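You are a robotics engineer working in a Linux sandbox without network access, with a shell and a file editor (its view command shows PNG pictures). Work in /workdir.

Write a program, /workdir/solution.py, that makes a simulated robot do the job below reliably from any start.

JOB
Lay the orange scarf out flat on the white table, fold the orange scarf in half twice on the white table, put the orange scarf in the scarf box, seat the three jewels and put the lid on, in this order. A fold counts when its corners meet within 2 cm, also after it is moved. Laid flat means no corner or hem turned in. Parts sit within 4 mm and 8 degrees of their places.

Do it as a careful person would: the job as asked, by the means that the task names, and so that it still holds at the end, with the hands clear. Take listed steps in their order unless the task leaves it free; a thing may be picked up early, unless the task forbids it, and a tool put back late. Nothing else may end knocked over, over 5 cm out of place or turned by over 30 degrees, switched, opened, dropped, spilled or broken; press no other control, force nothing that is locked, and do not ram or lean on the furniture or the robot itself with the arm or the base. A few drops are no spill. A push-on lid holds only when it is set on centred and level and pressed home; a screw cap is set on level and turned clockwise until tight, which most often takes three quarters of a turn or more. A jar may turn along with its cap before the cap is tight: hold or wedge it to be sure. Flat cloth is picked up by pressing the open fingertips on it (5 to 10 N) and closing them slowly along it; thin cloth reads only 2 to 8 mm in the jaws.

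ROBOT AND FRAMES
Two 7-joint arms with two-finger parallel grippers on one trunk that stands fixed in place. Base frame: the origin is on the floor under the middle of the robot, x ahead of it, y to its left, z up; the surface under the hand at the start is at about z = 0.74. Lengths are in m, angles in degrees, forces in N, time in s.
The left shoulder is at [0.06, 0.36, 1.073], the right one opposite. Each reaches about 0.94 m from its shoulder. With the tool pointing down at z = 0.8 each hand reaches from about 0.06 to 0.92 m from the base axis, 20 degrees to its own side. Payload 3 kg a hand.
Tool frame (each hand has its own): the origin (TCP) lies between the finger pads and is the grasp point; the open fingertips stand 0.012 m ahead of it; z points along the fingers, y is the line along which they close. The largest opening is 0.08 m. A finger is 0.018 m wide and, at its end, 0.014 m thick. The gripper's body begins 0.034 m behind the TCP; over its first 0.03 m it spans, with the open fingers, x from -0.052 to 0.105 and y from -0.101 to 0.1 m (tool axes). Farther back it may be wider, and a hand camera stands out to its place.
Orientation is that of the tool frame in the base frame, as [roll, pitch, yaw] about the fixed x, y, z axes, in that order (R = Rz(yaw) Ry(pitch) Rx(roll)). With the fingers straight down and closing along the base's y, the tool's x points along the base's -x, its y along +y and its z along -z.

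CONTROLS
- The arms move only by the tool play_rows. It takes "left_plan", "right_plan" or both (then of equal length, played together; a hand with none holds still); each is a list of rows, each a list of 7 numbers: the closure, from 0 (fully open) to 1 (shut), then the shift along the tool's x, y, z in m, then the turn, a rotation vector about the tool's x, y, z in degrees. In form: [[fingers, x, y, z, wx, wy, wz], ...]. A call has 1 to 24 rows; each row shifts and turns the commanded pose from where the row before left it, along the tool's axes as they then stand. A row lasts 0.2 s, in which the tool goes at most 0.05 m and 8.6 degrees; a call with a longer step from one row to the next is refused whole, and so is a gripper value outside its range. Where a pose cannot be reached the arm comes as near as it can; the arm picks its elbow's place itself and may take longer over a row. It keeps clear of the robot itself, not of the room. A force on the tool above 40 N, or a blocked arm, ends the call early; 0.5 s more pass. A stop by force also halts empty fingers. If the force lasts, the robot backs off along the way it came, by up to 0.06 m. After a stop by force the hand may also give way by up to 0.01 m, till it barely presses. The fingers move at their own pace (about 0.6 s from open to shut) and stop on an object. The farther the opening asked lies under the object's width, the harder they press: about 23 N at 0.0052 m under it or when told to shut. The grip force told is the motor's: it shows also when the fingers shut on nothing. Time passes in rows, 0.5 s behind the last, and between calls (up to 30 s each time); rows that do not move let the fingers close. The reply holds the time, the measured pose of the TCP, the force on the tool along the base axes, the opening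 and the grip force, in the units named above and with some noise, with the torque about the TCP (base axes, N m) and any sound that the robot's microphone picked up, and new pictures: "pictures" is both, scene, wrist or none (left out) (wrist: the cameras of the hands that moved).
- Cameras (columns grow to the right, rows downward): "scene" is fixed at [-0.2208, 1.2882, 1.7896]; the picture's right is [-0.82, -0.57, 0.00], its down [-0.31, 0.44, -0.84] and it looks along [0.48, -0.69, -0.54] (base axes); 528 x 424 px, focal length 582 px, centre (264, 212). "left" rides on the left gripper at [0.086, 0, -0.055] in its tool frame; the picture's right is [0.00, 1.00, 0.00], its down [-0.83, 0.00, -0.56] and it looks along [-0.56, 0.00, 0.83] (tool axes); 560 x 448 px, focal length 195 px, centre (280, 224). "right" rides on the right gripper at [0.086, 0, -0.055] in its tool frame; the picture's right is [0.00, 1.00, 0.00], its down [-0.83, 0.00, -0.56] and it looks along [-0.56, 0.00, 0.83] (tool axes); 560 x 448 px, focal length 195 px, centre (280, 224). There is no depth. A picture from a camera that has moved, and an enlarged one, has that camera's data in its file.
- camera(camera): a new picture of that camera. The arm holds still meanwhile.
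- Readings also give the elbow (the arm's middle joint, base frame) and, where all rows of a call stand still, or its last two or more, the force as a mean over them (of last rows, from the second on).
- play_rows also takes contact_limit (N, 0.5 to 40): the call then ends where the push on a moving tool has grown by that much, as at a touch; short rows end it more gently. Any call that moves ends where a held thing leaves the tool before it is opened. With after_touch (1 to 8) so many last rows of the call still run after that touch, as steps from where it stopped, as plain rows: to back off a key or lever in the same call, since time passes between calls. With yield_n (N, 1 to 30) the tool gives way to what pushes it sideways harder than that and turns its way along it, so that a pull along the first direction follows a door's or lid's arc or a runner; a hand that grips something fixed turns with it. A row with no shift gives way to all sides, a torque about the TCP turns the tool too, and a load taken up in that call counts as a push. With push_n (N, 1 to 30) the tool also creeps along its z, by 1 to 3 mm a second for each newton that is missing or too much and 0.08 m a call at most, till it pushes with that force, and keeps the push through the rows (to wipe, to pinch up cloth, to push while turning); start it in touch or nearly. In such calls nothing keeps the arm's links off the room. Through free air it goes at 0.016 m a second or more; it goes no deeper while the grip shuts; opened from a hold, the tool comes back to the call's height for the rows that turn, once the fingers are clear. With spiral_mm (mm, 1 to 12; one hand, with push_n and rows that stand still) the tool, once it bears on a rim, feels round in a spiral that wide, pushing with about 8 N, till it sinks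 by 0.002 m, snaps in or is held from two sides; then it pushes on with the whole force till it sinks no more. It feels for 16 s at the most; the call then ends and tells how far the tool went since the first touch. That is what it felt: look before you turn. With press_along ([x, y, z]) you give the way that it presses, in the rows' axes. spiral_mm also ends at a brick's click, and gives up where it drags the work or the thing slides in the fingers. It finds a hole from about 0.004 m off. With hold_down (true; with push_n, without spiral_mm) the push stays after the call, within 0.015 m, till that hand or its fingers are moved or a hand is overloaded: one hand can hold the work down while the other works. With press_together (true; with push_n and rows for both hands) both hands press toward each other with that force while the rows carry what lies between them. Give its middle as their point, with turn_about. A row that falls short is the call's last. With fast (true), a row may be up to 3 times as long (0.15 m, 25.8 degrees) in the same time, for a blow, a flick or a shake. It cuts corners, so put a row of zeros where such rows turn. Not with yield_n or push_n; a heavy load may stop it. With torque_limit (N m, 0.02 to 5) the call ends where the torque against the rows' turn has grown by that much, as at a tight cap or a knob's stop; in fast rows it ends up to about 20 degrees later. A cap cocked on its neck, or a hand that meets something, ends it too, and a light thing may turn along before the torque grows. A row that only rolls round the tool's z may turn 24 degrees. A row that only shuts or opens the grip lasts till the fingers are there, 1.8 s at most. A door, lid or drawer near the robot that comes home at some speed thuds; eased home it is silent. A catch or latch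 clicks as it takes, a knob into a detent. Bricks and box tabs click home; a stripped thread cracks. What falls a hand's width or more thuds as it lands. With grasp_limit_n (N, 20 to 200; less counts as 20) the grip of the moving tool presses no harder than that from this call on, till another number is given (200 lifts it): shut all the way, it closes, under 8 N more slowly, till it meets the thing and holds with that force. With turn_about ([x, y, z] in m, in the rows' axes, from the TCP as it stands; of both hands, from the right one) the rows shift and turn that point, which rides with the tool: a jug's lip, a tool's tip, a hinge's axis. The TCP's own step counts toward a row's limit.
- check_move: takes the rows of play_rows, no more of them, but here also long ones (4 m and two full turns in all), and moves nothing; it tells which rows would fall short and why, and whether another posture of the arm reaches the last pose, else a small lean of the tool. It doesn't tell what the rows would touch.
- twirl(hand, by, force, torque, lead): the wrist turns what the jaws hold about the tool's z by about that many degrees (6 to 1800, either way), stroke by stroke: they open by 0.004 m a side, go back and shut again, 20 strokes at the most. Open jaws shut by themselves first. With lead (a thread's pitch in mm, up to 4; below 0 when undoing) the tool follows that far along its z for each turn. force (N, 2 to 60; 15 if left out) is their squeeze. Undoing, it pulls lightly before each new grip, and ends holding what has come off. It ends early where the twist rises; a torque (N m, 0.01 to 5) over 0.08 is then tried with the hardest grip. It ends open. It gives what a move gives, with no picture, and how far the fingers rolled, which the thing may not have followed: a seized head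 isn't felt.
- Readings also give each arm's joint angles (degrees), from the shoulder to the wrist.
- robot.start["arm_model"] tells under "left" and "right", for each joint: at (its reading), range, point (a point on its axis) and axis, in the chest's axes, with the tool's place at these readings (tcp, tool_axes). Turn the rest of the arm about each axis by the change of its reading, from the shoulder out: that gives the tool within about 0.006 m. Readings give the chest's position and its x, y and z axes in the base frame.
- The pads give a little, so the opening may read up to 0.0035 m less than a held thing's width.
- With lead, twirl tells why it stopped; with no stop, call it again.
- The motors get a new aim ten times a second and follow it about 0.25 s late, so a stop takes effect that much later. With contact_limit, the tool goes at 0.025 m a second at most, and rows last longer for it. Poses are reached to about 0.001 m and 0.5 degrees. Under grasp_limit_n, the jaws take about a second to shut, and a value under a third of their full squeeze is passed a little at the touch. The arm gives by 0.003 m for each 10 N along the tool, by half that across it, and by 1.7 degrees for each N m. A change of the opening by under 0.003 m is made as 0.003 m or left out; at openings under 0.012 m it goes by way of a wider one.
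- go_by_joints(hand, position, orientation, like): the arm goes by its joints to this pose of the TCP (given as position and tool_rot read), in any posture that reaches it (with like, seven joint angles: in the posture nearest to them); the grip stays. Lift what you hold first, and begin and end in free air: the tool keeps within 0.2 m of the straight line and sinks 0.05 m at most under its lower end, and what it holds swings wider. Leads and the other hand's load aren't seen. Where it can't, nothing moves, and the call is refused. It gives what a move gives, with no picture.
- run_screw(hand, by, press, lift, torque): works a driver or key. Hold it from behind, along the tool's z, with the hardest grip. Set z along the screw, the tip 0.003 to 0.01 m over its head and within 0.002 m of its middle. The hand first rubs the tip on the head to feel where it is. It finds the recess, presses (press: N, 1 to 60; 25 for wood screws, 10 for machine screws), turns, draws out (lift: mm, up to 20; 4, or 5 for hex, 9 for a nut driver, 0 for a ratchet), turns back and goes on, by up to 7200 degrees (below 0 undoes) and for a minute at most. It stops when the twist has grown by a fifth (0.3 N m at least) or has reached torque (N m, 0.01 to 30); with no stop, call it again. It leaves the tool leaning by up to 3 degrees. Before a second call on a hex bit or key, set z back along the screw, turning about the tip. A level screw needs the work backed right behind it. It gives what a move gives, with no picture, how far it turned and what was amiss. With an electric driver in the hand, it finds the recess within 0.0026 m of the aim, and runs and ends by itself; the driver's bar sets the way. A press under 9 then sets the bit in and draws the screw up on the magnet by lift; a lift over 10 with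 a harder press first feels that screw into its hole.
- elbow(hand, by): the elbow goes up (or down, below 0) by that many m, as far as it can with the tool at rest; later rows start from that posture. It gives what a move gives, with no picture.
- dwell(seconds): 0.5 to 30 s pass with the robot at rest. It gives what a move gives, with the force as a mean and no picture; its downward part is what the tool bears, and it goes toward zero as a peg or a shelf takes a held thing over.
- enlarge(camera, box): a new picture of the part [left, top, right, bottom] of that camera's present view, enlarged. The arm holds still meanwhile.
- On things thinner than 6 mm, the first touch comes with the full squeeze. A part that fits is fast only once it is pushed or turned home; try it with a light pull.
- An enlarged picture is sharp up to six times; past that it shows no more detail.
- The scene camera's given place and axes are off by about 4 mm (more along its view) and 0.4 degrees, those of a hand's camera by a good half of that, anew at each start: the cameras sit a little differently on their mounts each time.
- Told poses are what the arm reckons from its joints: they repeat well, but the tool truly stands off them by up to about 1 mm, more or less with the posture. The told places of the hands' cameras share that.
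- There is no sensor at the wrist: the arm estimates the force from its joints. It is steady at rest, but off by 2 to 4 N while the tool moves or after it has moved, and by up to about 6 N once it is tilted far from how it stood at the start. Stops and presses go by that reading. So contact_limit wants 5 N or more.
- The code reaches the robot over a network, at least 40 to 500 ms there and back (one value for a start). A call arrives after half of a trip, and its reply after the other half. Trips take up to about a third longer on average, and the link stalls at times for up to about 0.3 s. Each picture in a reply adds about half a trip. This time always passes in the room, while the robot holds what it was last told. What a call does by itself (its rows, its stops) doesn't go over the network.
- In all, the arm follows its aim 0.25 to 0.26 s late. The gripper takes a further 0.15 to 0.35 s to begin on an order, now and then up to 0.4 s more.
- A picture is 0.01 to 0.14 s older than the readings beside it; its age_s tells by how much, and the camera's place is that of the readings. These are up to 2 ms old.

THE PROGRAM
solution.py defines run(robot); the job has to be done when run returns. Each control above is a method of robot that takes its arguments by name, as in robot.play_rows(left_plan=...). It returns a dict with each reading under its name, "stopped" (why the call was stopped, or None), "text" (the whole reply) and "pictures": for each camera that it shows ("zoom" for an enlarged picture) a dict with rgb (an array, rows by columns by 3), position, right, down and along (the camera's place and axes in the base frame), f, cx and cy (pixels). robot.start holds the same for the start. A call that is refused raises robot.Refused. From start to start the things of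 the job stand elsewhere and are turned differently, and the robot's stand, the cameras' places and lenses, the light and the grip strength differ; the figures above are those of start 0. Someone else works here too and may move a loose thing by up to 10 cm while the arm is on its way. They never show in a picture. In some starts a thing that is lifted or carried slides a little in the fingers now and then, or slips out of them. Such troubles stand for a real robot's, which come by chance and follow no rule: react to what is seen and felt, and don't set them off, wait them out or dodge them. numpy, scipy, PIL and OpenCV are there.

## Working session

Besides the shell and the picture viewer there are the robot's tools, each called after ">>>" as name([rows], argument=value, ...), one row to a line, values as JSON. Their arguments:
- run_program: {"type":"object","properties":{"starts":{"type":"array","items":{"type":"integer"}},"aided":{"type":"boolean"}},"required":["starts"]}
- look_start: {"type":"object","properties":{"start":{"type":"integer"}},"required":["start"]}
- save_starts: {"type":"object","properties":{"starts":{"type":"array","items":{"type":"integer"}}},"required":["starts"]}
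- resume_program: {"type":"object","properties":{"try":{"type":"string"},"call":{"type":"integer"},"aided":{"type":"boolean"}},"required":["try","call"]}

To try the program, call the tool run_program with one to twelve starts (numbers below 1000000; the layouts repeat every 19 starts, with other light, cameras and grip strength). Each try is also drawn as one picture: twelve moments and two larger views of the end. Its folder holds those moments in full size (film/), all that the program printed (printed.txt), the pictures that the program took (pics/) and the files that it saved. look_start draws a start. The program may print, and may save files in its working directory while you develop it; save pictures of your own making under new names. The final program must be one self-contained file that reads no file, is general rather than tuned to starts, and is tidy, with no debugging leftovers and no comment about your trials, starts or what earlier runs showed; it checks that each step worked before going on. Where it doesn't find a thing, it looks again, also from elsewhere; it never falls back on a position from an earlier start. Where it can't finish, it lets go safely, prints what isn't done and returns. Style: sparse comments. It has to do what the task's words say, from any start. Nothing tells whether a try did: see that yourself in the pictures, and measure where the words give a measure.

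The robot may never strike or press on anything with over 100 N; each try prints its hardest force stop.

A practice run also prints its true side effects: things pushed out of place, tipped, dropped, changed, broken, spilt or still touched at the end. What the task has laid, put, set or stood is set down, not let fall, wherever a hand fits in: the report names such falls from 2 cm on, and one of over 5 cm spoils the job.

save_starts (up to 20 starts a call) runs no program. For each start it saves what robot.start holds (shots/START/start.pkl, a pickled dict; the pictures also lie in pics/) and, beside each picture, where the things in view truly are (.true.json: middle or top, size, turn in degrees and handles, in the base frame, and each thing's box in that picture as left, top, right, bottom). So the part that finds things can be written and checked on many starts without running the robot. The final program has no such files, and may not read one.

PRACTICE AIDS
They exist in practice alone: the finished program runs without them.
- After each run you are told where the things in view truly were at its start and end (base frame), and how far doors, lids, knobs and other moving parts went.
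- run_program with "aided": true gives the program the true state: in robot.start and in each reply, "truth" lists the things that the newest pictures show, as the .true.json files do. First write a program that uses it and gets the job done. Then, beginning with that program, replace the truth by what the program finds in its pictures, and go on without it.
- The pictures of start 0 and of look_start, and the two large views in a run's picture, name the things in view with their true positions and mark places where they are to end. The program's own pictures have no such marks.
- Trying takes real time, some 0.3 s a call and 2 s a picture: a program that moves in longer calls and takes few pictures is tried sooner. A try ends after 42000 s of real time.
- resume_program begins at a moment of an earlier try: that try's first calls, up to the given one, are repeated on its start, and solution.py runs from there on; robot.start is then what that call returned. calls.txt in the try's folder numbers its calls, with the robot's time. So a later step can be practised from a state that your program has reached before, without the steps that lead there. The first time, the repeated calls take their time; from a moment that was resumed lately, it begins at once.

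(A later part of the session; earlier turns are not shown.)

```bash
cd /workdir; ls; wc -l src/*.py; cat build.sh
```

```text
__pycache__
build.sh
dev
exp
old
pics
runs
shots
solution.py
src
start0
  398 src/a_base.py
  168 src/b_rig.py
  413 src/c_table.py
  560 src/d_scarf.py
   34 src/dev.py
 1573 total
#!/bin/bash
cd /workdir
cat src/a_base.py src/dev.py src/b_rig.py src/c_table.py src/d_scarf.py $(ls src/e_*.py 2>/dev/null) > /tmp/full.py
if [ "$1" = final ]; then cat src/a_base.py src/b_rig.py src/c_table.py src/d_scarf.py $(ls src/e_*.py 2>/dev/null) | grep -v '#D$' > solution.py; else cp /tmp/full.py solution.py; fi
python3 -m py_compile solution.py && wc -l solution.py
```

```bash
cd /workdir; sed -n 1,420p src/d_scarf.py
```

```text
# ---------------------------------------------------------------- the scarf

class Scarf:
    """Spreads, folds and packs the scarf."""

    SQUARE_ON = {'left': -90, 'right': 90}
    OVERHANG = 0.02
    SHORT_OF = {1: 0.0215, 2: 0.018}  # where the fingertips end before the far hem, by the layers that they fold over
    THICKNESS = {1: 0.0006, 2: 0.00175, 4: 0.00325}  # the least that so many layers read in the jaws

    def __init__(self, rig, bench):
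        self.rig, self.bench = rig, bench
        self.packed, self.misses, self.openings = False, 0, 0
        self.yaws, self.lane = self.SQUARE_ON, 0.0

    def holds(self, hand):
        return 0.0006 < self.rig.width[hand] < 0.02 and self.rig.gap[hand] < 0.001

    def outline(self, hand, x, y, z):
        """The points that the scarf covers, on the table and over its edge, seen from above."""
        edge = self.bench.edge
        self.rig.travel(hand, (edge + x, y), z, 0)
        grid = Frame((edge + 0.23, y)).grid((0.54, 0.8), 0.001)
        rgb = self.rig.look(hand).sample(raised(grid, TABLE + 0.002))
        beyond, red = grid[..., 0] < edge + 0.003, rgb[..., 0]
        rgb[beyond & (red < 1.5 * rgb[..., 2]) & (red < 1.4 * np.median(red[beyond]))] = 0  # the floor
        points = grid[cloth_mask(rgb, 0.001)]
        if len(points) < 3000:
            raise Trouble('the scarf is not where it was')
        return points

    def watch(self, y=None):
        y = self.lane if y is None else y
        self.rig.park('right')
        for _ in range(2):
            points = self.outline('left', 0.12, max(y, -0.2), 1.13)
            y, before = points[:, 1].mean(), y
            if abs(y - before) < 0.1:
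                break
        sheet = Sheet(points)
        D.cloth('watch', round(sheet.area / SCARF ** 2, 3), 'sides', (sheet.sides * 1000).astype(int), 'miss', (np.array(list(sheet.missing.values())) * 1000).astype(int), round(sheet.frame.yaw))  #D
        return sheet

    def pinch(self, spots, gap=0.044, force=7, floor=TABLE):
        """Presses open fingers on the cloth, closes them along it and lifts it a little."""
        rig = self.rig

        def height(hand, gap):
            return floor + TIP + 0.001 + (gap / 2 + 0.014) * abs(np.sin(np.radians(spots[hand].get('roll', 0))))

        rig.play({hand: dict(spot, z=max(floor + 0.1, rig.pose[hand][2] - 0.2), gap=gap) for hand, spot in spots.items()},
                 {**{hand: dict(z=height(hand, gap) + 0.015) for hand in spots}, 'step': 0.035},
                 {**{hand: dict(z=height(hand, gap)) for hand in spots}, 'step': 0.006})
        rig.play({**{hand: {} for hand in spots}, 'rows': 5}, push_n=force)
        for _ in range(4):
            rig.gap.update({hand: min(rig.width[hand], gap) for hand in spots})
            left = max(rig.gap[hand] for hand in spots)
            shut = {hand: dict(gap=0, z=rig.pose[hand][2] + height(hand, 0) - height(hand, left)) for hand in spots}
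            if not rig.play({**shut, 'rows': max(1, int(left / 0.004))}, push_n=force):
                break
        rig.play({**{hand: dict(z=floor + TIP + 0.025) for hand in spots}, 'step': 0.012}, {'rows': 2}, grasp_limit_n=200)
        rig.look(next(iter(spots)), (140, 150, 420, 374)); D.cloth('pinched', {h: rig.width[h] for h in spots})  #D
        return all(self.holds(hand) and rig.width[hand] > 0.0011 for hand in spots)

    def drop(self, *hands, gap=0.056):
        self.rig.play({hand: dict(gap=gap) for hand in hands}, {'rows': 3}, grasp_limit_n=200)
        self.rig.play({hand: dict(z=max(0.86, self.rig.pose[hand][2])) for hand in hands})

    def haul(self, *legs):
        self.rig.play(*legs)
        if not all(self.holds(hand) for hand in HANDS if hand in legs[0]):
            raise Trouble('the scarf slipped from the fingers')

    def both(self, width, x, z, step=0.045):
        """A leg for the two hands side by side, x ahead of the table's edge."""
        return {'step': step, **{hand: within_reach(hand, (self.bench.edge + x, self.lane + SIDE[hand] * width / 2), z,
                                                    self.yaws[hand]) for hand in HANDS}}

    def slanted(self, hand, x, y, z, tilt, splay=0, lean=0, shift=0):
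        """The pose with the fingertips x ahead of the table's edge and z above it, tilted away from the robot.

        With a shift, the place is that of the lower fingertip, so far from the middle of the jaws.
        """
        pose = np.array([self.bench.edge + x, y, TABLE + z, self.SQUARE_ON[hand] + SIDE[hand] * splay, lean, SIDE[hand] * tilt])
        pose[:3] += tool_axes(pose) @ (0, SIDE[hand] * shift, -TIP)
        return dict(zip(Rig.KEYS, pose))

    def grip_overhang(self, places, layers):
        """Scoops up the hem that hangs over the table's edge with the lower fingers and shuts the jaws on it.

        Close to its shoulder or to the other hand, a hand has to be splayed for that; tells by how much.
        """
        rig, edge, tilt = self.rig, self.bench.edge, 55
        close = 0 < np.ptp(list(places.values())) < 0.25
        splay = {hand: -14 if close else np.clip(200 * (SIDE[hand] * y - edge + 0.22), 0, 30) for hand, y in places.items()}
        clear = -0.035 if len(places) == 2 else -0.045

        def leg(x, z, gap, step):
            return {'step': step, **{hand: dict(self.slanted(hand, x - abs(splay[hand]) / 7000, y, z, tilt, splay[hand], shift=gap / 2), gap=gap)
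                                     for hand, y in places.items()}}

        wide = {hand: y + SIDE[hand] * 0.05 * close for hand, y in places.items()}
        rig.play({hand: dict(xy=(edge + 0.13, y), z=0.97, yaw=self.SQUARE_ON[hand], lean=0, roll=0) for hand, y in wide.items()})
        for hand, y in wide.items():
            rig.swing(hand, [45, 25, 0, 155, -130, 45, 90], **self.slanted(hand, 0.06, y, 0.2, tilt, splay[hand]))
        rig.play(leg(-0.02, 0.04, 0.07, 0.045))
        x = -0.005
        for tries_left in (2, 1, 0):
            rig.play(leg(clear, 0, 0.07, 0.03), leg(clear, -0.04, 0.07, 0.03), {'rows': 1}, leg(x, -0.04, 0.07, 0.015), {'rows': 1})
            if rig.play(leg(x, -0.022, 0.048, 0.005), leg(x - 0.004, -0.003, 0.024, 0.005), leg(x, 0, 0.014, 0.003), {'rows': 2},
                        contact_limit=20) and tries_left:
                x -= 0.004
                continue
            rig.play(leg(x, 0.002, 0, 0.005), {'rows': 6})
            [self.rig.look(h, (140, 150, 420, 374)) for h in places]; D.cloth('scooped', x, layers, [self.rig.width[h] for h in places])  #D
            if min(rig.width[hand] for hand in places) > self.THICKNESS[layers] or not tries_left:
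                break
            rig.play(leg(x, 0, 0.02, 0.005), {'rows': 4})
            x += 0.0025
        self.haul(leg(0.002, 0.03, 0, 0.01))
        return splay

    def tips(self, hand): return self.rig.pose[hand][:3] + TIP * self.rig.axes[hand][:, 2]  #D

    def slip_out(self, hands, way):
        """Opens the slanted hands and draws them from under the cloth, the way that they lean."""
        rig = self.rig
        rig.play({hand: dict(gap=0.02) for hand in hands}, {'rows': 3}, grasp_limit_n=200)
        rig.play({'step': 0.015, **{hand: dict(xy=rig.pose[hand][:2] + 0.04 * toward(way), z=rig.pose[hand][2] + 0.005) for hand in hands}},
                 {hand: dict(z=0.85) for hand in hands},
                 {hand: dict(x=max(rig.pose[hand][0], self.bench.edge + 0.12), y=rig.pose[hand][1] + SIDE[hand] * 0.03, z=0.96)
                  for hand in hands})

    def can_pinch(self, xy, yaw):
        """Whether the left hand gets down to a place past the box, the lid and the jewels."""
        bench, hand = self.bench, Frame(xy, yaw)
        knuckles = hand.at(np.array([[-0.02], [0.02]]), np.linspace(-0.08, 0.08, 9))
        return (reaches('left', xy) and max(bench.level(hand.at(0, b)) for b in (-0.05, 0, 0.05)) < LID_TOP
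                and hand.at(0, np.array([-0.035, 0.035]))[:, 0].min() > bench.edge
                and bench.finger_room(xy, yaw, 0.06, 'scarf') > 0.003 and np.abs(bench.box.distance(knuckles, BOX_SIZE)).min() > 0.011)

    def pick_up(self, sheet):
        """Lifts the scarf with the left hand by the sharpest tip of its outline, or else anywhere."""
        bench, points = self.bench, sheet.points
        tips = sorted(cv2.convexHull(points.astype(np.float32))[:, 0], key=lambda tip: sharpness(points, tip, 0.06))
        places = [(tip + 0.02 * inward(points, tip), nearest(heading(inward(points, tip)), -50, 180)) for tip in tips]
        places += [(xy, nearest(bench.box.yaw + turn, -60, 180))
                   for xy in sorted(points[::97], key=lambda xy: span(xy, points.mean(0))) for turn in (0, 90)]
        options = []
        for xy, yaw in places:
            if len(options) < 4 and all(span(xy, other['xy']) > 0.04 for other in options) and self.can_pinch(xy, yaw):
                options.append(dict(xy=xy, yaw=yaw))
        if not options:
            raise Trouble('no part of the scarf can be pinched')
        spot = options[self.misses % len(options)]
        D.log('tip', spot['xy'], spot['yaw'])  #D
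        self.misses += 1
        if not self.pinch({'left': spot}, 0.06, floor=min(bench.level(spot['xy']), BOX_FLOOR)):
            raise Trouble('the scarf was not pinched')
        if self.rig.width['left'] > 0.0055:
            raise Trouble('the pinch is too thick to be safe')
        x, y = spot['xy']
        self.haul({'left': dict(xy=(max(x, bench.edge + 0.15), max(y, -0.15)), z=0.95), 'step': 0.03},
                  {'left': dict(xy=(bench.edge + 0.15, np.clip(y, 0, 0.3)), z=1.28)})
        self.misses = 0

    def take_trailing_hem(self):
        """Draws the hanging scarf over the table's edge; the right hand takes a hem near the corner that comes last.

        Held beside its diagonal, the scarf then hangs with its two other corners well apart.
        """
        rig, edge = self.rig, self.bench.edge

        def leg(x, y, z, step, roll=0):
            pose = within_reach('left', (edge + x, self.lane + y), z, -50)
            return {'left': dict(pose, lean=pose['lean'] + roll * 0.75, roll=pose['roll'] - roll * 0.65), 'step': step}

        def trailing():
            points = self.outline('right', 0.12, self.lane - 0.12, 1.02)
            behind = points[(points - rig.pose['left'][:2]) @ toward(50) < 0]
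            if len(behind) < 500:
                raise Trouble('the trailing scarf was not seen')
            tip = behind[np.argmax(span(behind, rig.pose['left']))]
            D.cloth('trail', tip, heading(inward(points, tip)), sharpness(points, tip, 0.05))  #D
            return points, Frame(tip, heading(rig.pose['left'][:2] - tip))

        rig.swing('right', [-39, -20, 0, 145, 0, 55, -39])
        self.haul(leg(0.06, -0.05, 1.27, 0.048), {'rows': 2})
        self.haul(leg(-0.05, -0.08, 1.25, 0.04), leg(-0.05, -0.15, 1.02, 0.048), leg(0.33, 0.1, 0.94, 0.035), leg(0.36, 0.27, 0.85, 0.035, 18))
        points, tip = trailing()
        for height in (0.95, 1.03):
            if tip.xy[0] < edge + 0.015:
                self.haul(leg(0.4, 0.25, height, 0.035, 18), leg(0.4, 0.3, 0.85, 0.035, 18))
                points, tip = trailing()
        for along, inset in ((0.062, 0.013), (0.05, 0.018), (0.035, 0.022)):
            side = max((-1, 1), key=lambda side: min(flare(points, tip, side, radius) for radius in (along - 0.02, along + 0.02)))
            hem = Frame(tip.xy, tip.yaw + side * flare(points, tip, side, along))
            spot = within_reach('right', hem.at(along, -side * inset), TABLE + TIP, hem.yaw - side * 90)
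            D.log('hem', side, hem.yaw, [[round(flare(points, tip, s, r)) for r in (0.025, 0.042, 0.062, 0.082)] for s in (-1, 1)], spot['xy'])  #D
            if self.pinch({'right': spot}):
                return spot['yaw'] + 90 - tip.yaw
            self.drop('right')
            points, tip = trailing()
        raise Trouble('the trailing hem was not pinched')

    def stretch(self, least, most, z):
        """Draws the hands apart, no farther than the scarf allows, and tells how far apart they may be."""
        self.haul(self.both(least, 0.2, z), {'rows': 2})
        taut = self.rig.play(self.both(most, 0.2, z, 0.003), contact_limit=7)
        width = span(self.rig.pose['left'], self.rig.pose['right']) - (0.02 if taut else 0)
        D.log('taut', least, most, width, dict(self.rig.width))  #D
        self.rig.play(self.both(width, 0.2, z), contact_limit=40)
        return width

    def lay_triangle(self, right_yaw):
        """Lays the scarf down from the line between the hands, so that a corner points outward."""
        self.yaws = {'left': 0, 'right': right_yaw}
        apart = np.clip(1.1 * span(self.rig.pose['left'], self.rig.pose['right']), 0.24, 0.39)
        width = self.stretch(apart, 0.44, 1.1)
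        self.haul(self.both(width, 0.38, 1.08), self.both(width, 0.3, 0.99, 0.03), self.both(width, 0.06, 0.78, 0.03))
        self.drop('left', gap=0.04)

    def take_apex(self):
        """Pinches the corner at the triangle's tip with the left hand; tells how far it is from the right hand."""
        for lean, inset in ((12, 0.015), (8, 0.026), (15, 0.02)):
            points = self.outline('left', 0.17, self.lane + 0.1, 1.1)
            apex, held = points[np.argmax(points[:, 0])], self.rig.pose['right'][:2]
            hem = (heading(apex - held) + heading(-inward(points, apex)) + 50) / 2
            D.cloth('apex', apex, hem, span(apex, held), heading(inward(points, apex)), sharpness(points, apex, 0.05))  #D
            if span(apex, held) < 0.21:
                break
            spot = within_reach('left', Frame(apex, hem).at(-inset, inset - 0.003), TABLE + TIP, hem - 90, lean)
            if self.pinch({'left': spot}) and self.rig.width['left'] < 0.0028:
                return span(apex, held)
            self.drop('left')
        raise Trouble('the second corner was not pinched')

    def open_out(self, sheet):
        """Gets the two ends of a hem of the crumpled scarf into the hands and draws it over the edge onto the table."""
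        bench = self.bench
        self.pick_up(sheet)
        self.openings += 1
        if len(bench.jewels) < len(POCKETS) or bench.in_the_way():
            self.haul({'left': dict(xy=(bench.edge + 0.17, 0.45), z=1.36)})
            bench.clear_with_right()
        self.lay_triangle(self.take_trailing_hem())
        apart = self.take_apex()
        self.yaws = {'left': 0, 'right': 90}
        width = self.stretch(np.clip(apart - 0.05, 0.2, 0.26), 0.29, 1.14)
        self.haul(self.both(width, -0.03, 1.12), self.both(width, -0.03, 0.95),
                  self.both(width, 0.17, 0.79, 0.03), self.both(width, 0.355, 0.78, 0.03))
        self.drop(*HANDS)

    def over(self, hand, corner, back, aside, z, step):
        """A leg that takes the shut fingertips to a place inside a corner, given as a frame that points outward."""
        yaw = nearest(corner.yaw, easy_yaw(hand, corner.xy) + 55 * SIDE[hand], 180)
        return {hand: dict(xy=drawn_in(hand, corner.at(-back, aside)), z=z + TIP, yaw=yaw, lean=0, roll=0, gap=0.004), 'step': step}

    def wipe(self, hand, corner, z, starts=((0.06, 0),)):
        """Wipes the curl out of a corner from within, with fingertips that glide just above the cloth."""
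        legs = []
        for back, aside in starts:
            end = 0.005 + abs(aside) / 10, -aside / 10
            legs += [self.over(hand, corner, back, aside, z + 0.035, 0.045), self.over(hand, corner, back, aside, z, 0.012),
                     self.over(hand, corner, *end, z, 0.01), {'rows': 1}, self.over(hand, corner, *end, z + 0.035, 0.035)]
        self.rig.play(self.over(hand, corner, *starts[0], z + 0.08, 0.048), *legs)

    def smooth(self, sheet, keys):
        """Wipes these corners of the spread scarf with one hand while the other holds it down."""
        rig, starts = self.rig, np.array([(0.07, 0), (0.088, 0.068), (0.088, -0.068)])
        for pair in ((Sheet.NEAR_LEFT, Sheet.FAR_RIGHT), (Sheet.FAR_LEFT, Sheet.NEAR_RIGHT)):
            corners = {hand: sheet.pointing(key) for hand, key in zip(HANDS, pair)}
            hands = [hand for hand, key in zip(HANDS, pair) if key in keys
                     and self.bench.room(corners[hand].at(*-np.vstack([starts, (0, 0)]).T), 'scarf').min() > 0.015]
            if not hands:
                continue
            above = {**self.over('left', corners['left'], 0.11, 0, 0.86, 0.048), **self.over('right', corners['right'], 0.11, 0, 0.86, 0.048)}
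            rig.park('right')
            rig.play(above)
            for hand in hands:
                other = OTHER[hand]
                rig.play(self.over(other, corners[other], 0.11, 0, TABLE + 0.02, 0.035))
                rig.play(self.over(other, corners[other], 0.11, 0, TABLE, 0.005), contact_limit=12)
                self.wipe(hand, corners[hand], TABLE + 0.003, starts)
                D.log('wiped', hand, pair[HANDS.index(hand)], D.last.get(other + '_contact_force'))  #D
                rig.go(other, z=TABLE + 0.05)
            rig.play(above)
        return self.watch()

    def slide(self, frames, spots, gap):
        """Presses on the scarf and slides it from the first frame through the others.

        Each hand's spot is its place and its yaw in those frames. Of two hands the left one leans,
        to keep its camera above the box and, when they have turned far, its wrist off the other arm.
        """
        rig = self.rig
        first, *stages = [{hand: dict(xy=frame.at(a, b), yaw=frame.yaw + yaw,
                                      lean=np.interp(frame.yaw, (35, 75), (-5, 15)) if b > 0 else 0)
                           for hand, (a, b, yaw) in spots.items()} for frame in frames]
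        rig.play({hand: dict(first[hand], z=0.84, roll=0, gap=gap) for hand in spots},
                 {**{hand: dict(z=TABLE + TIP + 0.02) for hand in spots}, 'step': 0.035},
                 {**{hand: dict(z=TABLE + TIP + 0.004) for hand in spots}, 'step': 0.006})
        rig.play({**{hand: {} for hand in spots}, 'rows': 6}, push_n=8)
        rig.play(*[{**stage, 'step': 0.012} for stage in stages], {'rows': 1}, push_n=8)
        rig.play({hand: dict(z=0.9) for hand in spots})
        sheet = self.watch()
        D.cloth('slid', frames[-1].xy)  #D
        return sheet

    def slide_to_edge(self, sheet):
        """Slides the scarf till its near side hangs over the table's edge."""
        left, right = sheet.tip[Sheet.NEAR_LEFT], sheet.tip[Sheet.NEAR_RIGHT]
        hem, x = Frame((left + right) / 2, heading(left - right) - 90), self.bench.edge - self.OVERHANG
        if span(left, right) < 0.25:
            return self.slide([hem, Frame((x, hem.xy[1]))], {'left': (0.048, 0, 0)}, OPEN)
        spots = {hand: (0.048, SIDE[hand] * (span(left, right) / 2 - 0.035), self.SQUARE_ON[hand]) for hand in HANDS}
        return self.slide(hem.turning_to(Frame((x, self.lane)), 1), spots, 0.004)

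    def turn_to_edge(self, sheet):
        """Turns the halved scarf so that its hems lie on the left, and slides its end over the table's edge."""
        edge = self.bench.edge
        turned = Frame((edge + 0.18, self.lane - np.clip(self.lane, -0.02, 0.02)), 90)
        end = Frame((edge - self.OVERHANG + sheet.sides[::2].mean() / 2, self.lane - np.clip(self.lane, -0.11, 0.11)), 90)
        spots = {'left': (0, 0.12, -90), 'right': (0, -0.12, 90)}
        return self.slide(Frame(sheet.middle, sheet.frame.yaw).turning_to(turned) + [end], spots, OPEN)

    def corners_to_edge(self, sheet):
        """Turns the folded scarf and slides its four corners over the table's edge; tells where along it they hang."""
        edge, tip, y = self.bench.edge, sheet.tip[Sheet.FAR_LEFT], self.lane - np.clip(self.lane, -0.07, 0.07)
        for _ in range(3):
            frames = Frame(sheet.middle, nearest(heading(tip - sheet.middle), 90)).turning_to(Frame((edge + 0.135, y), 180))
            frames.append(Frame((edge - 0.03 + span(tip, sheet.middle), y), 180))
            sheet = self.slide(frames, {'left': (0.02, 0, -180)}, OPEN)
            tip = sheet.points[np.argmin(sheet.points[:, 0])]
            D.log('point', tip[0] - edge)  #D
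            if tip[0] < edge - 0.014:
                return sheet.points[np.abs(sheet.points[:, 0] - edge) < 0.015, 1].mean()
        raise Trouble('the corners of the scarf do not hang over the edge')

    def hang_over(self, sheet, margin):
        """Sees to it that both near corners of the slid scarf hang over the edge; tells where to grip them."""
        for tries_left in (2, 1, 0):
            x, y = sheet.points.T
            ends = np.percentile(y[x < max(self.bench.edge + 0.015, x.min() + 0.03)], (99.8, 0.2)) + (-margin, margin)
            overhang = self.bench.edge - np.array([x[np.abs(y - end) < 0.012].min(initial=1) for end in ends])
            D.log('overhang', overhang)  #D
            if overhang.min() > (0.01 if tries_left else 0.005):
                return dict(zip(HANDS, ends))
            if tries_left:
                sheet = self.slide_to_edge(sheet)
        raise Trouble('the scarf does not hang over the edge')

    def far_corner(self, hand, guess):
        """The far corner on a hand's side, as its camera sees it."""
        grid = Frame(guess).grid((0.16, 0.14), 0.001)
        view = self.rig.look(hand, around=raised(guess, TABLE), radius=0.09)
        points = grid[cloth_mask(view.sample(raised(grid, TABLE + 0.002)), 0.001)]
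        if len(points) < 500:
            raise Trouble('a far corner of the scarf was not seen')
        out = points @ (1, SIDE[hand])
        tip = points[out > out.max() - 0.003].mean(0)
        close = points[span(points, tip) < 0.03]
        square = np.array([np.percentile(close[:, 0], 99), SIDE[hand] * np.percentile(SIDE[hand] * close[:, 1], 99)])
        D.cloth('far', hand, tip, square)  #D
        return (tip + square) / 2

    def lay_again(self, sheet):
        """Lets the scarf hang from its near corners, held flat, and lays it down again toward the robot."""
        places = self.hang_over(self.slide_to_edge(sheet), 0.012)
        splay = self.grip_overhang(places, 1)

        def leg(x, z, step=0.045):
            return {'step': step, **{hand: self.slanted(hand, x, y, z, 35, splay[hand]) for hand, y in places.items()}}

        far = min(0.48, 0.87 - self.bench.edge)
        self.haul(leg(0.07, 0.13), leg(0.22, 0.38), leg(far, 0.35), {'rows': 3})
        D.cloth('hung')  #D
        self.haul(leg(far - 0.08, 0.29, 0.03), leg(0.12, 0.05, 0.03), leg(0.05, 0.02, 0.02))
        self.slip_out(HANDS, 180)

    def lay_flat(self, sheet):
        """Works on the scarf till it lies flat in the work area."""
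        square, passes = (SCARF, SCARF), 0
        while True:
            spread = sheet.matches(square, 0.04)
            if spread or sheet.has_near_hem(0.05) and sheet.area > 0.8 * SCARF ** 2:
                curled = [key for key in Sheet.CORNERS if (spread if key[0] > 0 else 0.005 < sheet.missing[key] < 0.035)]
                sheet = self.smooth(sheet, curled) if curled else sheet
            if sheet.matches(square, (0.012, 0.016, 0.019)[passes]):
                return sheet
            if passes < 2 and sheet.has_near_hem(0.025 if passes else 0.05):
                self.lay_again(sheet)
                passes += 1
            elif self.openings < 12:
                self.open_out(sheet)
                passes = 0
            else:
                raise GiveUp('the scarf did not come to lie flat')
            sheet = self.watch()

    def fold(self, sheet, margin, layers):
        """Takes the overhanging near corners and lays them on the far ones."""
        rig, edge = self.rig, self.bench.edge
        places = self.hang_over(sheet, margin)
        splay = self.grip_overhang(places, layers)
        start = {hand: np.array([0.44, y]) for hand, y in places.items()}

        def leg(spots, z, tilt, step=0.025, part=0):
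            return {'step': step, **{hand: self.slanted(hand, x - edge, y, z, tilt, (1 - part) * splay[hand], -part * min(0.8 * splay[hand], 15))
                                     for hand, (x, y) in spots.items()}}

        def arc(part):
            middle, across = (far['left'] + far['right']) / 2, far['left'] - far['right']
            half = span(*start.values()) / 2
            half += np.clip(np.linalg.norm(across) / 2 - margin - half, -0.003, 0.001)
            end = Frame(middle, heading(across) - 90)
            spots = {hand: start[hand] + part * (end.at(-self.SHORT_OF[layers], SIDE[hand] * half) - start[hand]) for hand in HANDS}
            return leg(spots, 0.16 - 0.138 * part + 0.02 * np.sin(np.pi * part), 35 - 65 * part, 0.02, part)
```

```bash
cd /workdir; sed -n 420,560p src/d_scarf.py; cat src/dev.py
```

```text
            return leg(spots, 0.16 - 0.138 * part + 0.02 * np.sin(np.pi * part), 35 - 65 * part, 0.02, part)

        self.haul(leg(start, 0.12, 45), leg(start, 0.215, 40), leg(start, 0.16, 35), {'rows': 1})
        D.log('top', [np.array(rig.joints[h]).astype(int).tolist() for h in HANDS])  #D
        far = {hand: self.far_corner(hand, np.array([0.62, y])) for hand, y in places.items()}
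        self.haul(arc(0.2), arc(0.4), arc(0.6), {'rows': 1})
        far = {hand: self.far_corner(hand, far[hand]) for hand in HANDS}
        self.haul(arc(0.8), arc(1.0), {'rows': 2})
        [self.rig.look(h, FULL) for h in HANDS]; D.cloth('placed', np.array([self.tips(h) for h in HANDS]), [np.array(rig.joints[h]).astype(int).tolist() for h in HANDS])  #D
        self.slip_out(HANDS, 0)

    def pack(self, sheet):
        """Lifts the folded scarf by its four corners and lays it down along a diagonal of the box."""
        self.bench.look_at_box()
        edge, box, y = self.bench.edge, self.bench.box, self.corners_to_edge(sheet)
        self.grip_overhang({'left': y}, 4)
        if self.rig.width['left'] < 0.0026:
            raise Trouble('not all four corners are in the jaws')
        inside = box.at(*INSIDE)
        way = nearest(box.yaw + 45, 180 + heading(inside - shoulder('left')), 90)

        def leg(ahead, z, step=0.02):
            x, y = inside + ahead * toward(way)
            return {'left': self.slanted('left', x - edge, y, z, 27, way - 180), 'step': step}

        D.log('way', way, inside, box.yaw)  #D
        self.haul({'left': self.slanted('left', 0.05, y, 0.14, 45), 'step': 0.025},
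                  {'left': self.slanted('left', 0.13, y, 0.31, 30), 'step': 0.03}, leg(-0.13, 0.31, 0.035), {'rows': 4})
        self.rig.look('left', FULL); D.cloth('hung', np.array(self.rig.joints['left']).astype(int))  #D
        self.haul(leg(-0.125, 0.235), leg(-0.06, 0.175), leg(0.01, 0.11), leg(0.055, 0.07), leg(0.085, 0.052, 0.012), {'rows': 2})
        self.rig.look('left', FULL); D.cloth('in', self.tips('left'))  #D
        self.slip_out(['left'], way)
        points = self.seen_in_box()
        inside = Frame(self.bench.box.at(*INSIDE), self.bench.box.yaw)
        tip = inside.at(*np.clip(inside.local(points[np.argmax(points @ toward(way))]), -0.087, 0.087))
        self.wipe('left', Frame(tip, way), BOX_FLOOR + 0.008)
        self.seen_in_box()

    def seen_in_box(self):
        """The points of the scarf, which has to lie within the walls of the box and still be a square."""
        bench = self.bench
        view = bench.look_at_box()
        grid = bench.box.grid((0.4, 0.45), 0.001)
        points = grid[cloth_mask(view.sample(raised(grid, BOX_FLOOR + 0.008)), 0.001)]
        outside = Frame(bench.box.at(*INSIDE), bench.box.yaw).distance(points, INSIDE_SIZE) > 0.016
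        if len(points) > 3000: sheet = Sheet(points); D.cloth('packed', len(points), outside.sum(), bench.box.local(points).min(0), bench.box.local(points).max(0), (sheet.sides * 1000).astype(int), (np.array(list(sheet.missing.values())) * 1000).astype(int))  #D
        if len(points) < 3000 or outside.sum() > 60 or not Sheet(points).matches((SCARF / 2, SCARF / 2), 0.04):
            raise Trouble('the scarf does not lie well in the box')
        return points

    def settle(self, size, corners, z):
        """Checks a fold by its outline, and wipes down the corners that were laid on each other."""
        sheet = self.watch()
        if not sheet.matches(size, 0.03):
            raise Trouble('the fold is not true')
        for hand, key in corners.items():
            self.wipe(hand, sheet.pointing(key), z)
            self.rig.go(hand, y=sheet.corner[key][1], z=0.9)
        return self.watch()

    def fold_and_pack(self):
        bench = self.bench
        bench.clear_with_left()
        self.lane = bench.work.xy[1]
        sheet = self.lay_flat(self.watch(bench.cloth[:, 1].mean() if len(bench.cloth) else None))
        self.fold(self.slide_to_edge(sheet), 0.012, 1)
        sheet = self.settle((SCARF / 2, SCARF), {'left': Sheet.FAR_LEFT, 'right': Sheet.FAR_RIGHT}, TABLE + 0.0045)
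        self.fold(self.turn_to_edge(sheet), 0.015, 2)
        self.pack(self.settle((SCARF / 2, SCARF / 2), {'left': Sheet.FAR_LEFT}, TABLE + 0.0075))
        self.packed = True
        bench.cloth = bench.cloth[:0]

    def let_go(self):
        """Lowers the scarf onto the work area if a hand has it."""
        rig, bench = self.rig, self.bench
        hands = [hand for hand in HANDS if self.holds(hand) and hand not in bench.held]
        if len(hands) == 2:
            rig.play({hand: dict(x=max(rig.pose[hand][0], bench.edge + 0.1), z=max(rig.pose[hand][2], 0.84)) for hand in hands},
                     contact_limit=40)
            rig.play({hands.pop(): dict(gap=0.03)}, {'rows': 3}, grasp_limit_n=200)
        for hand in hands:
            x, y, z = rig.pose[hand][:3]
            aloft = z > 0.79 or x < bench.edge + 0.03
            if aloft:
                rig.play({hand: dict(x=np.clip(x, bench.edge + 0.1, 0.6), z=max(z, 0.84))}, contact_limit=40)
            bench.let_go(OTHER[hand])
            rig.park(OTHER[hand])
            if aloft:
                yaw = rig.pose[hand][3]
                upright = {} if rig.twisted(hand) else dict(yaw=nearest(yaw, easy_yaw(hand, bench.work.xy), 180), lean=0, roll=0)
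                rig.play({hand: dict(z=max(z, 1.22 if upright else 1.0))},
                         {hand: dict(upright, xy=bench.work.at(-0.07, -0.05 * SIDE[hand]))},
                         {hand: dict(xy=bench.work.at(-0.05, 0.08 * SIDE[hand]), z=0.785 if upright else 0.82), 'step': 0.03})
            self.drop(hand, gap=0.03)


def let_go(bench, scarf):
    """Empties both hands as gently as it can."""
    for step in (scarf.let_go, lambda: bench.let_go('left'), lambda: bench.let_go('right'), lambda: bench.rig.park(*HANDS)):
        for _ in range(3):
            try:
                step()
                break
            except Trouble as trouble:
                print(f'While letting go: {trouble}.')


def run(robot):
    rig = Rig(robot)
    bench = Bench(rig)
    scarf = Scarf(rig, bench)
    for _ in range(24):
        try:
            bench.prepare()
            if not scarf.packed:
                scarf.fold_and_pack()
            for name in POCKETS:
                if name not in bench.seated:
                    bench.seat(name)
            bench.close_box()
            break
        except SystemExit: return  #D
        except Trouble as trouble:
            print(f'Trying again: {trouble}.')
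            D.trouble(trouble, rig)  #D
            let_go(bench, scarf)
        except GiveUp as trouble:
            print(f'Giving up: {trouble}.')
            break
    try:
        rig.park(*HANDS)
    except Trouble as trouble:
        print(f'While taking the hands away: {trouble}.')
    undone = ['folding and packing the scarf'] * (not scarf.packed)
    undone += [f'seating the {name}' for name in POCKETS if name not in bench.seated] + ['putting the lid on'] * (not bench.closed)
    print(f'Not done: {", ".join(undone)}.' if undone else 'Done.')
_run = run  #D
def run(robot):  #D
    try: _run(robot)  #D
    except SystemExit: pass  #D
    except Exception: import traceback; D.log('CRASH', traceback.format_exc())  #D


import os, pickle, sys, time  #D
class Dev:  #D
    def __init__(s):  #D
        s.truth, s.t, s.pics, s.cap = {}, 0, [], 175  #D
        try: s.start = int(os.getcwd().split('start')[-1])  #D
        except ValueError: s.start = 0  #D
        s.var = s.start // 19; s.tab = 0.024; s.t0 = time.time()  #D
    def log(s, *a):  #D
        f = lambda v: np.round(v, 4).tolist() if isinstance(v, (np.ndarray, float, np.floating)) else v  #D
        print(f'{s.t:5.0f}|{(time.time() - s.t0) / 60:.0f}', *map(f, a), file=open('log.txt', 'a'))  #D
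    def reply(s, r):  #D
        s.t = r.get('clock', s.t); s.last = r  #D
        if time.time() - s.t0 > s.cap * 60: s.cap = 1e9; s.log('CAP'); raise SystemExit  #D
        if r.get('truth'): s.truth = {**s.truth, **{t['name']: t for t in r['truth']}}  #D
        ex = [x[:170] for x in r.get('text', '').split('\n') if not x.startswith(('left_', 'right_', 'chest', 'clock', 'left joints allow', 'right joints allow', 'stops so far')) and 'changed by as much as was asked' not in x]  #D
        if ex and s.t and 'zoom' not in r.get('pictures', {}): s.log('   TEXT', ex)  #D
    def picture(s, r, hand, rig):  #D
        s.reply(r)  #D
        s.pics.append(dict(pic={**r['pictures']['zoom'], 'rgb': cv2.imencode('.jpg', np.ascontiguousarray(r['pictures']['zoom']['rgb']).astype(np.uint8), [cv2.IMWRITE_JPEG_QUALITY, 97, cv2.IMWRITE_JPEG_SAMPLING_FACTOR, cv2.IMWRITE_JPEG_SAMPLING_FACTOR_444])[1]}, tag=sys._getframe(2).f_code.co_name, hand=hand, t=s.t, truth=s.truth, pose=dict(rig.pose), mount=rig.mount[hand], white=rig.white.get(hand)))  #D
        pickle.dump(s.pics[-1], open('log.pkl', 'ab'))  #D
    def cloth(s, tag, *a):  #D
        t = s.truth.get('orange scarf', {}); c = np.array(t.get('own_corners', [[0, 0, 0]] * 4))  #D
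        d = sorted(int(1000 * np.linalg.norm(c[i] - c[j])) for i in range(4) for j in range(i))  #D
        s.log(tag, *a, 'T', str(t.get('own_corners')).replace(' ', '').replace('0.', '.'), t.get('lies_open'), 'd', str(d).replace(' ', ''))  #D
    def trouble(s, trouble, rig):  #D
        import traceback; s.log('TROUBLE', trouble, [f.name for f in traceback.extract_tb(sys.exc_info()[2])], {h: p.round(3).tolist() for h, p in rig.pose.items()}, rig.width)  #D
    def true(s, name):  #D
        t = s.truth.get({'ring': 'scarf ring', 'box': 'scarf box', 'lid': 'scarf box lid'}.get(name, name), {})  #D
        return t.get('centre'), t.get('yaw'), t.get('tilt')  #D
D = Dev()  #D
def print(*a, _p=print, **k):  #D
    _p(*a, **{'file': open('log.txt', 'a'), **k})  #D
```

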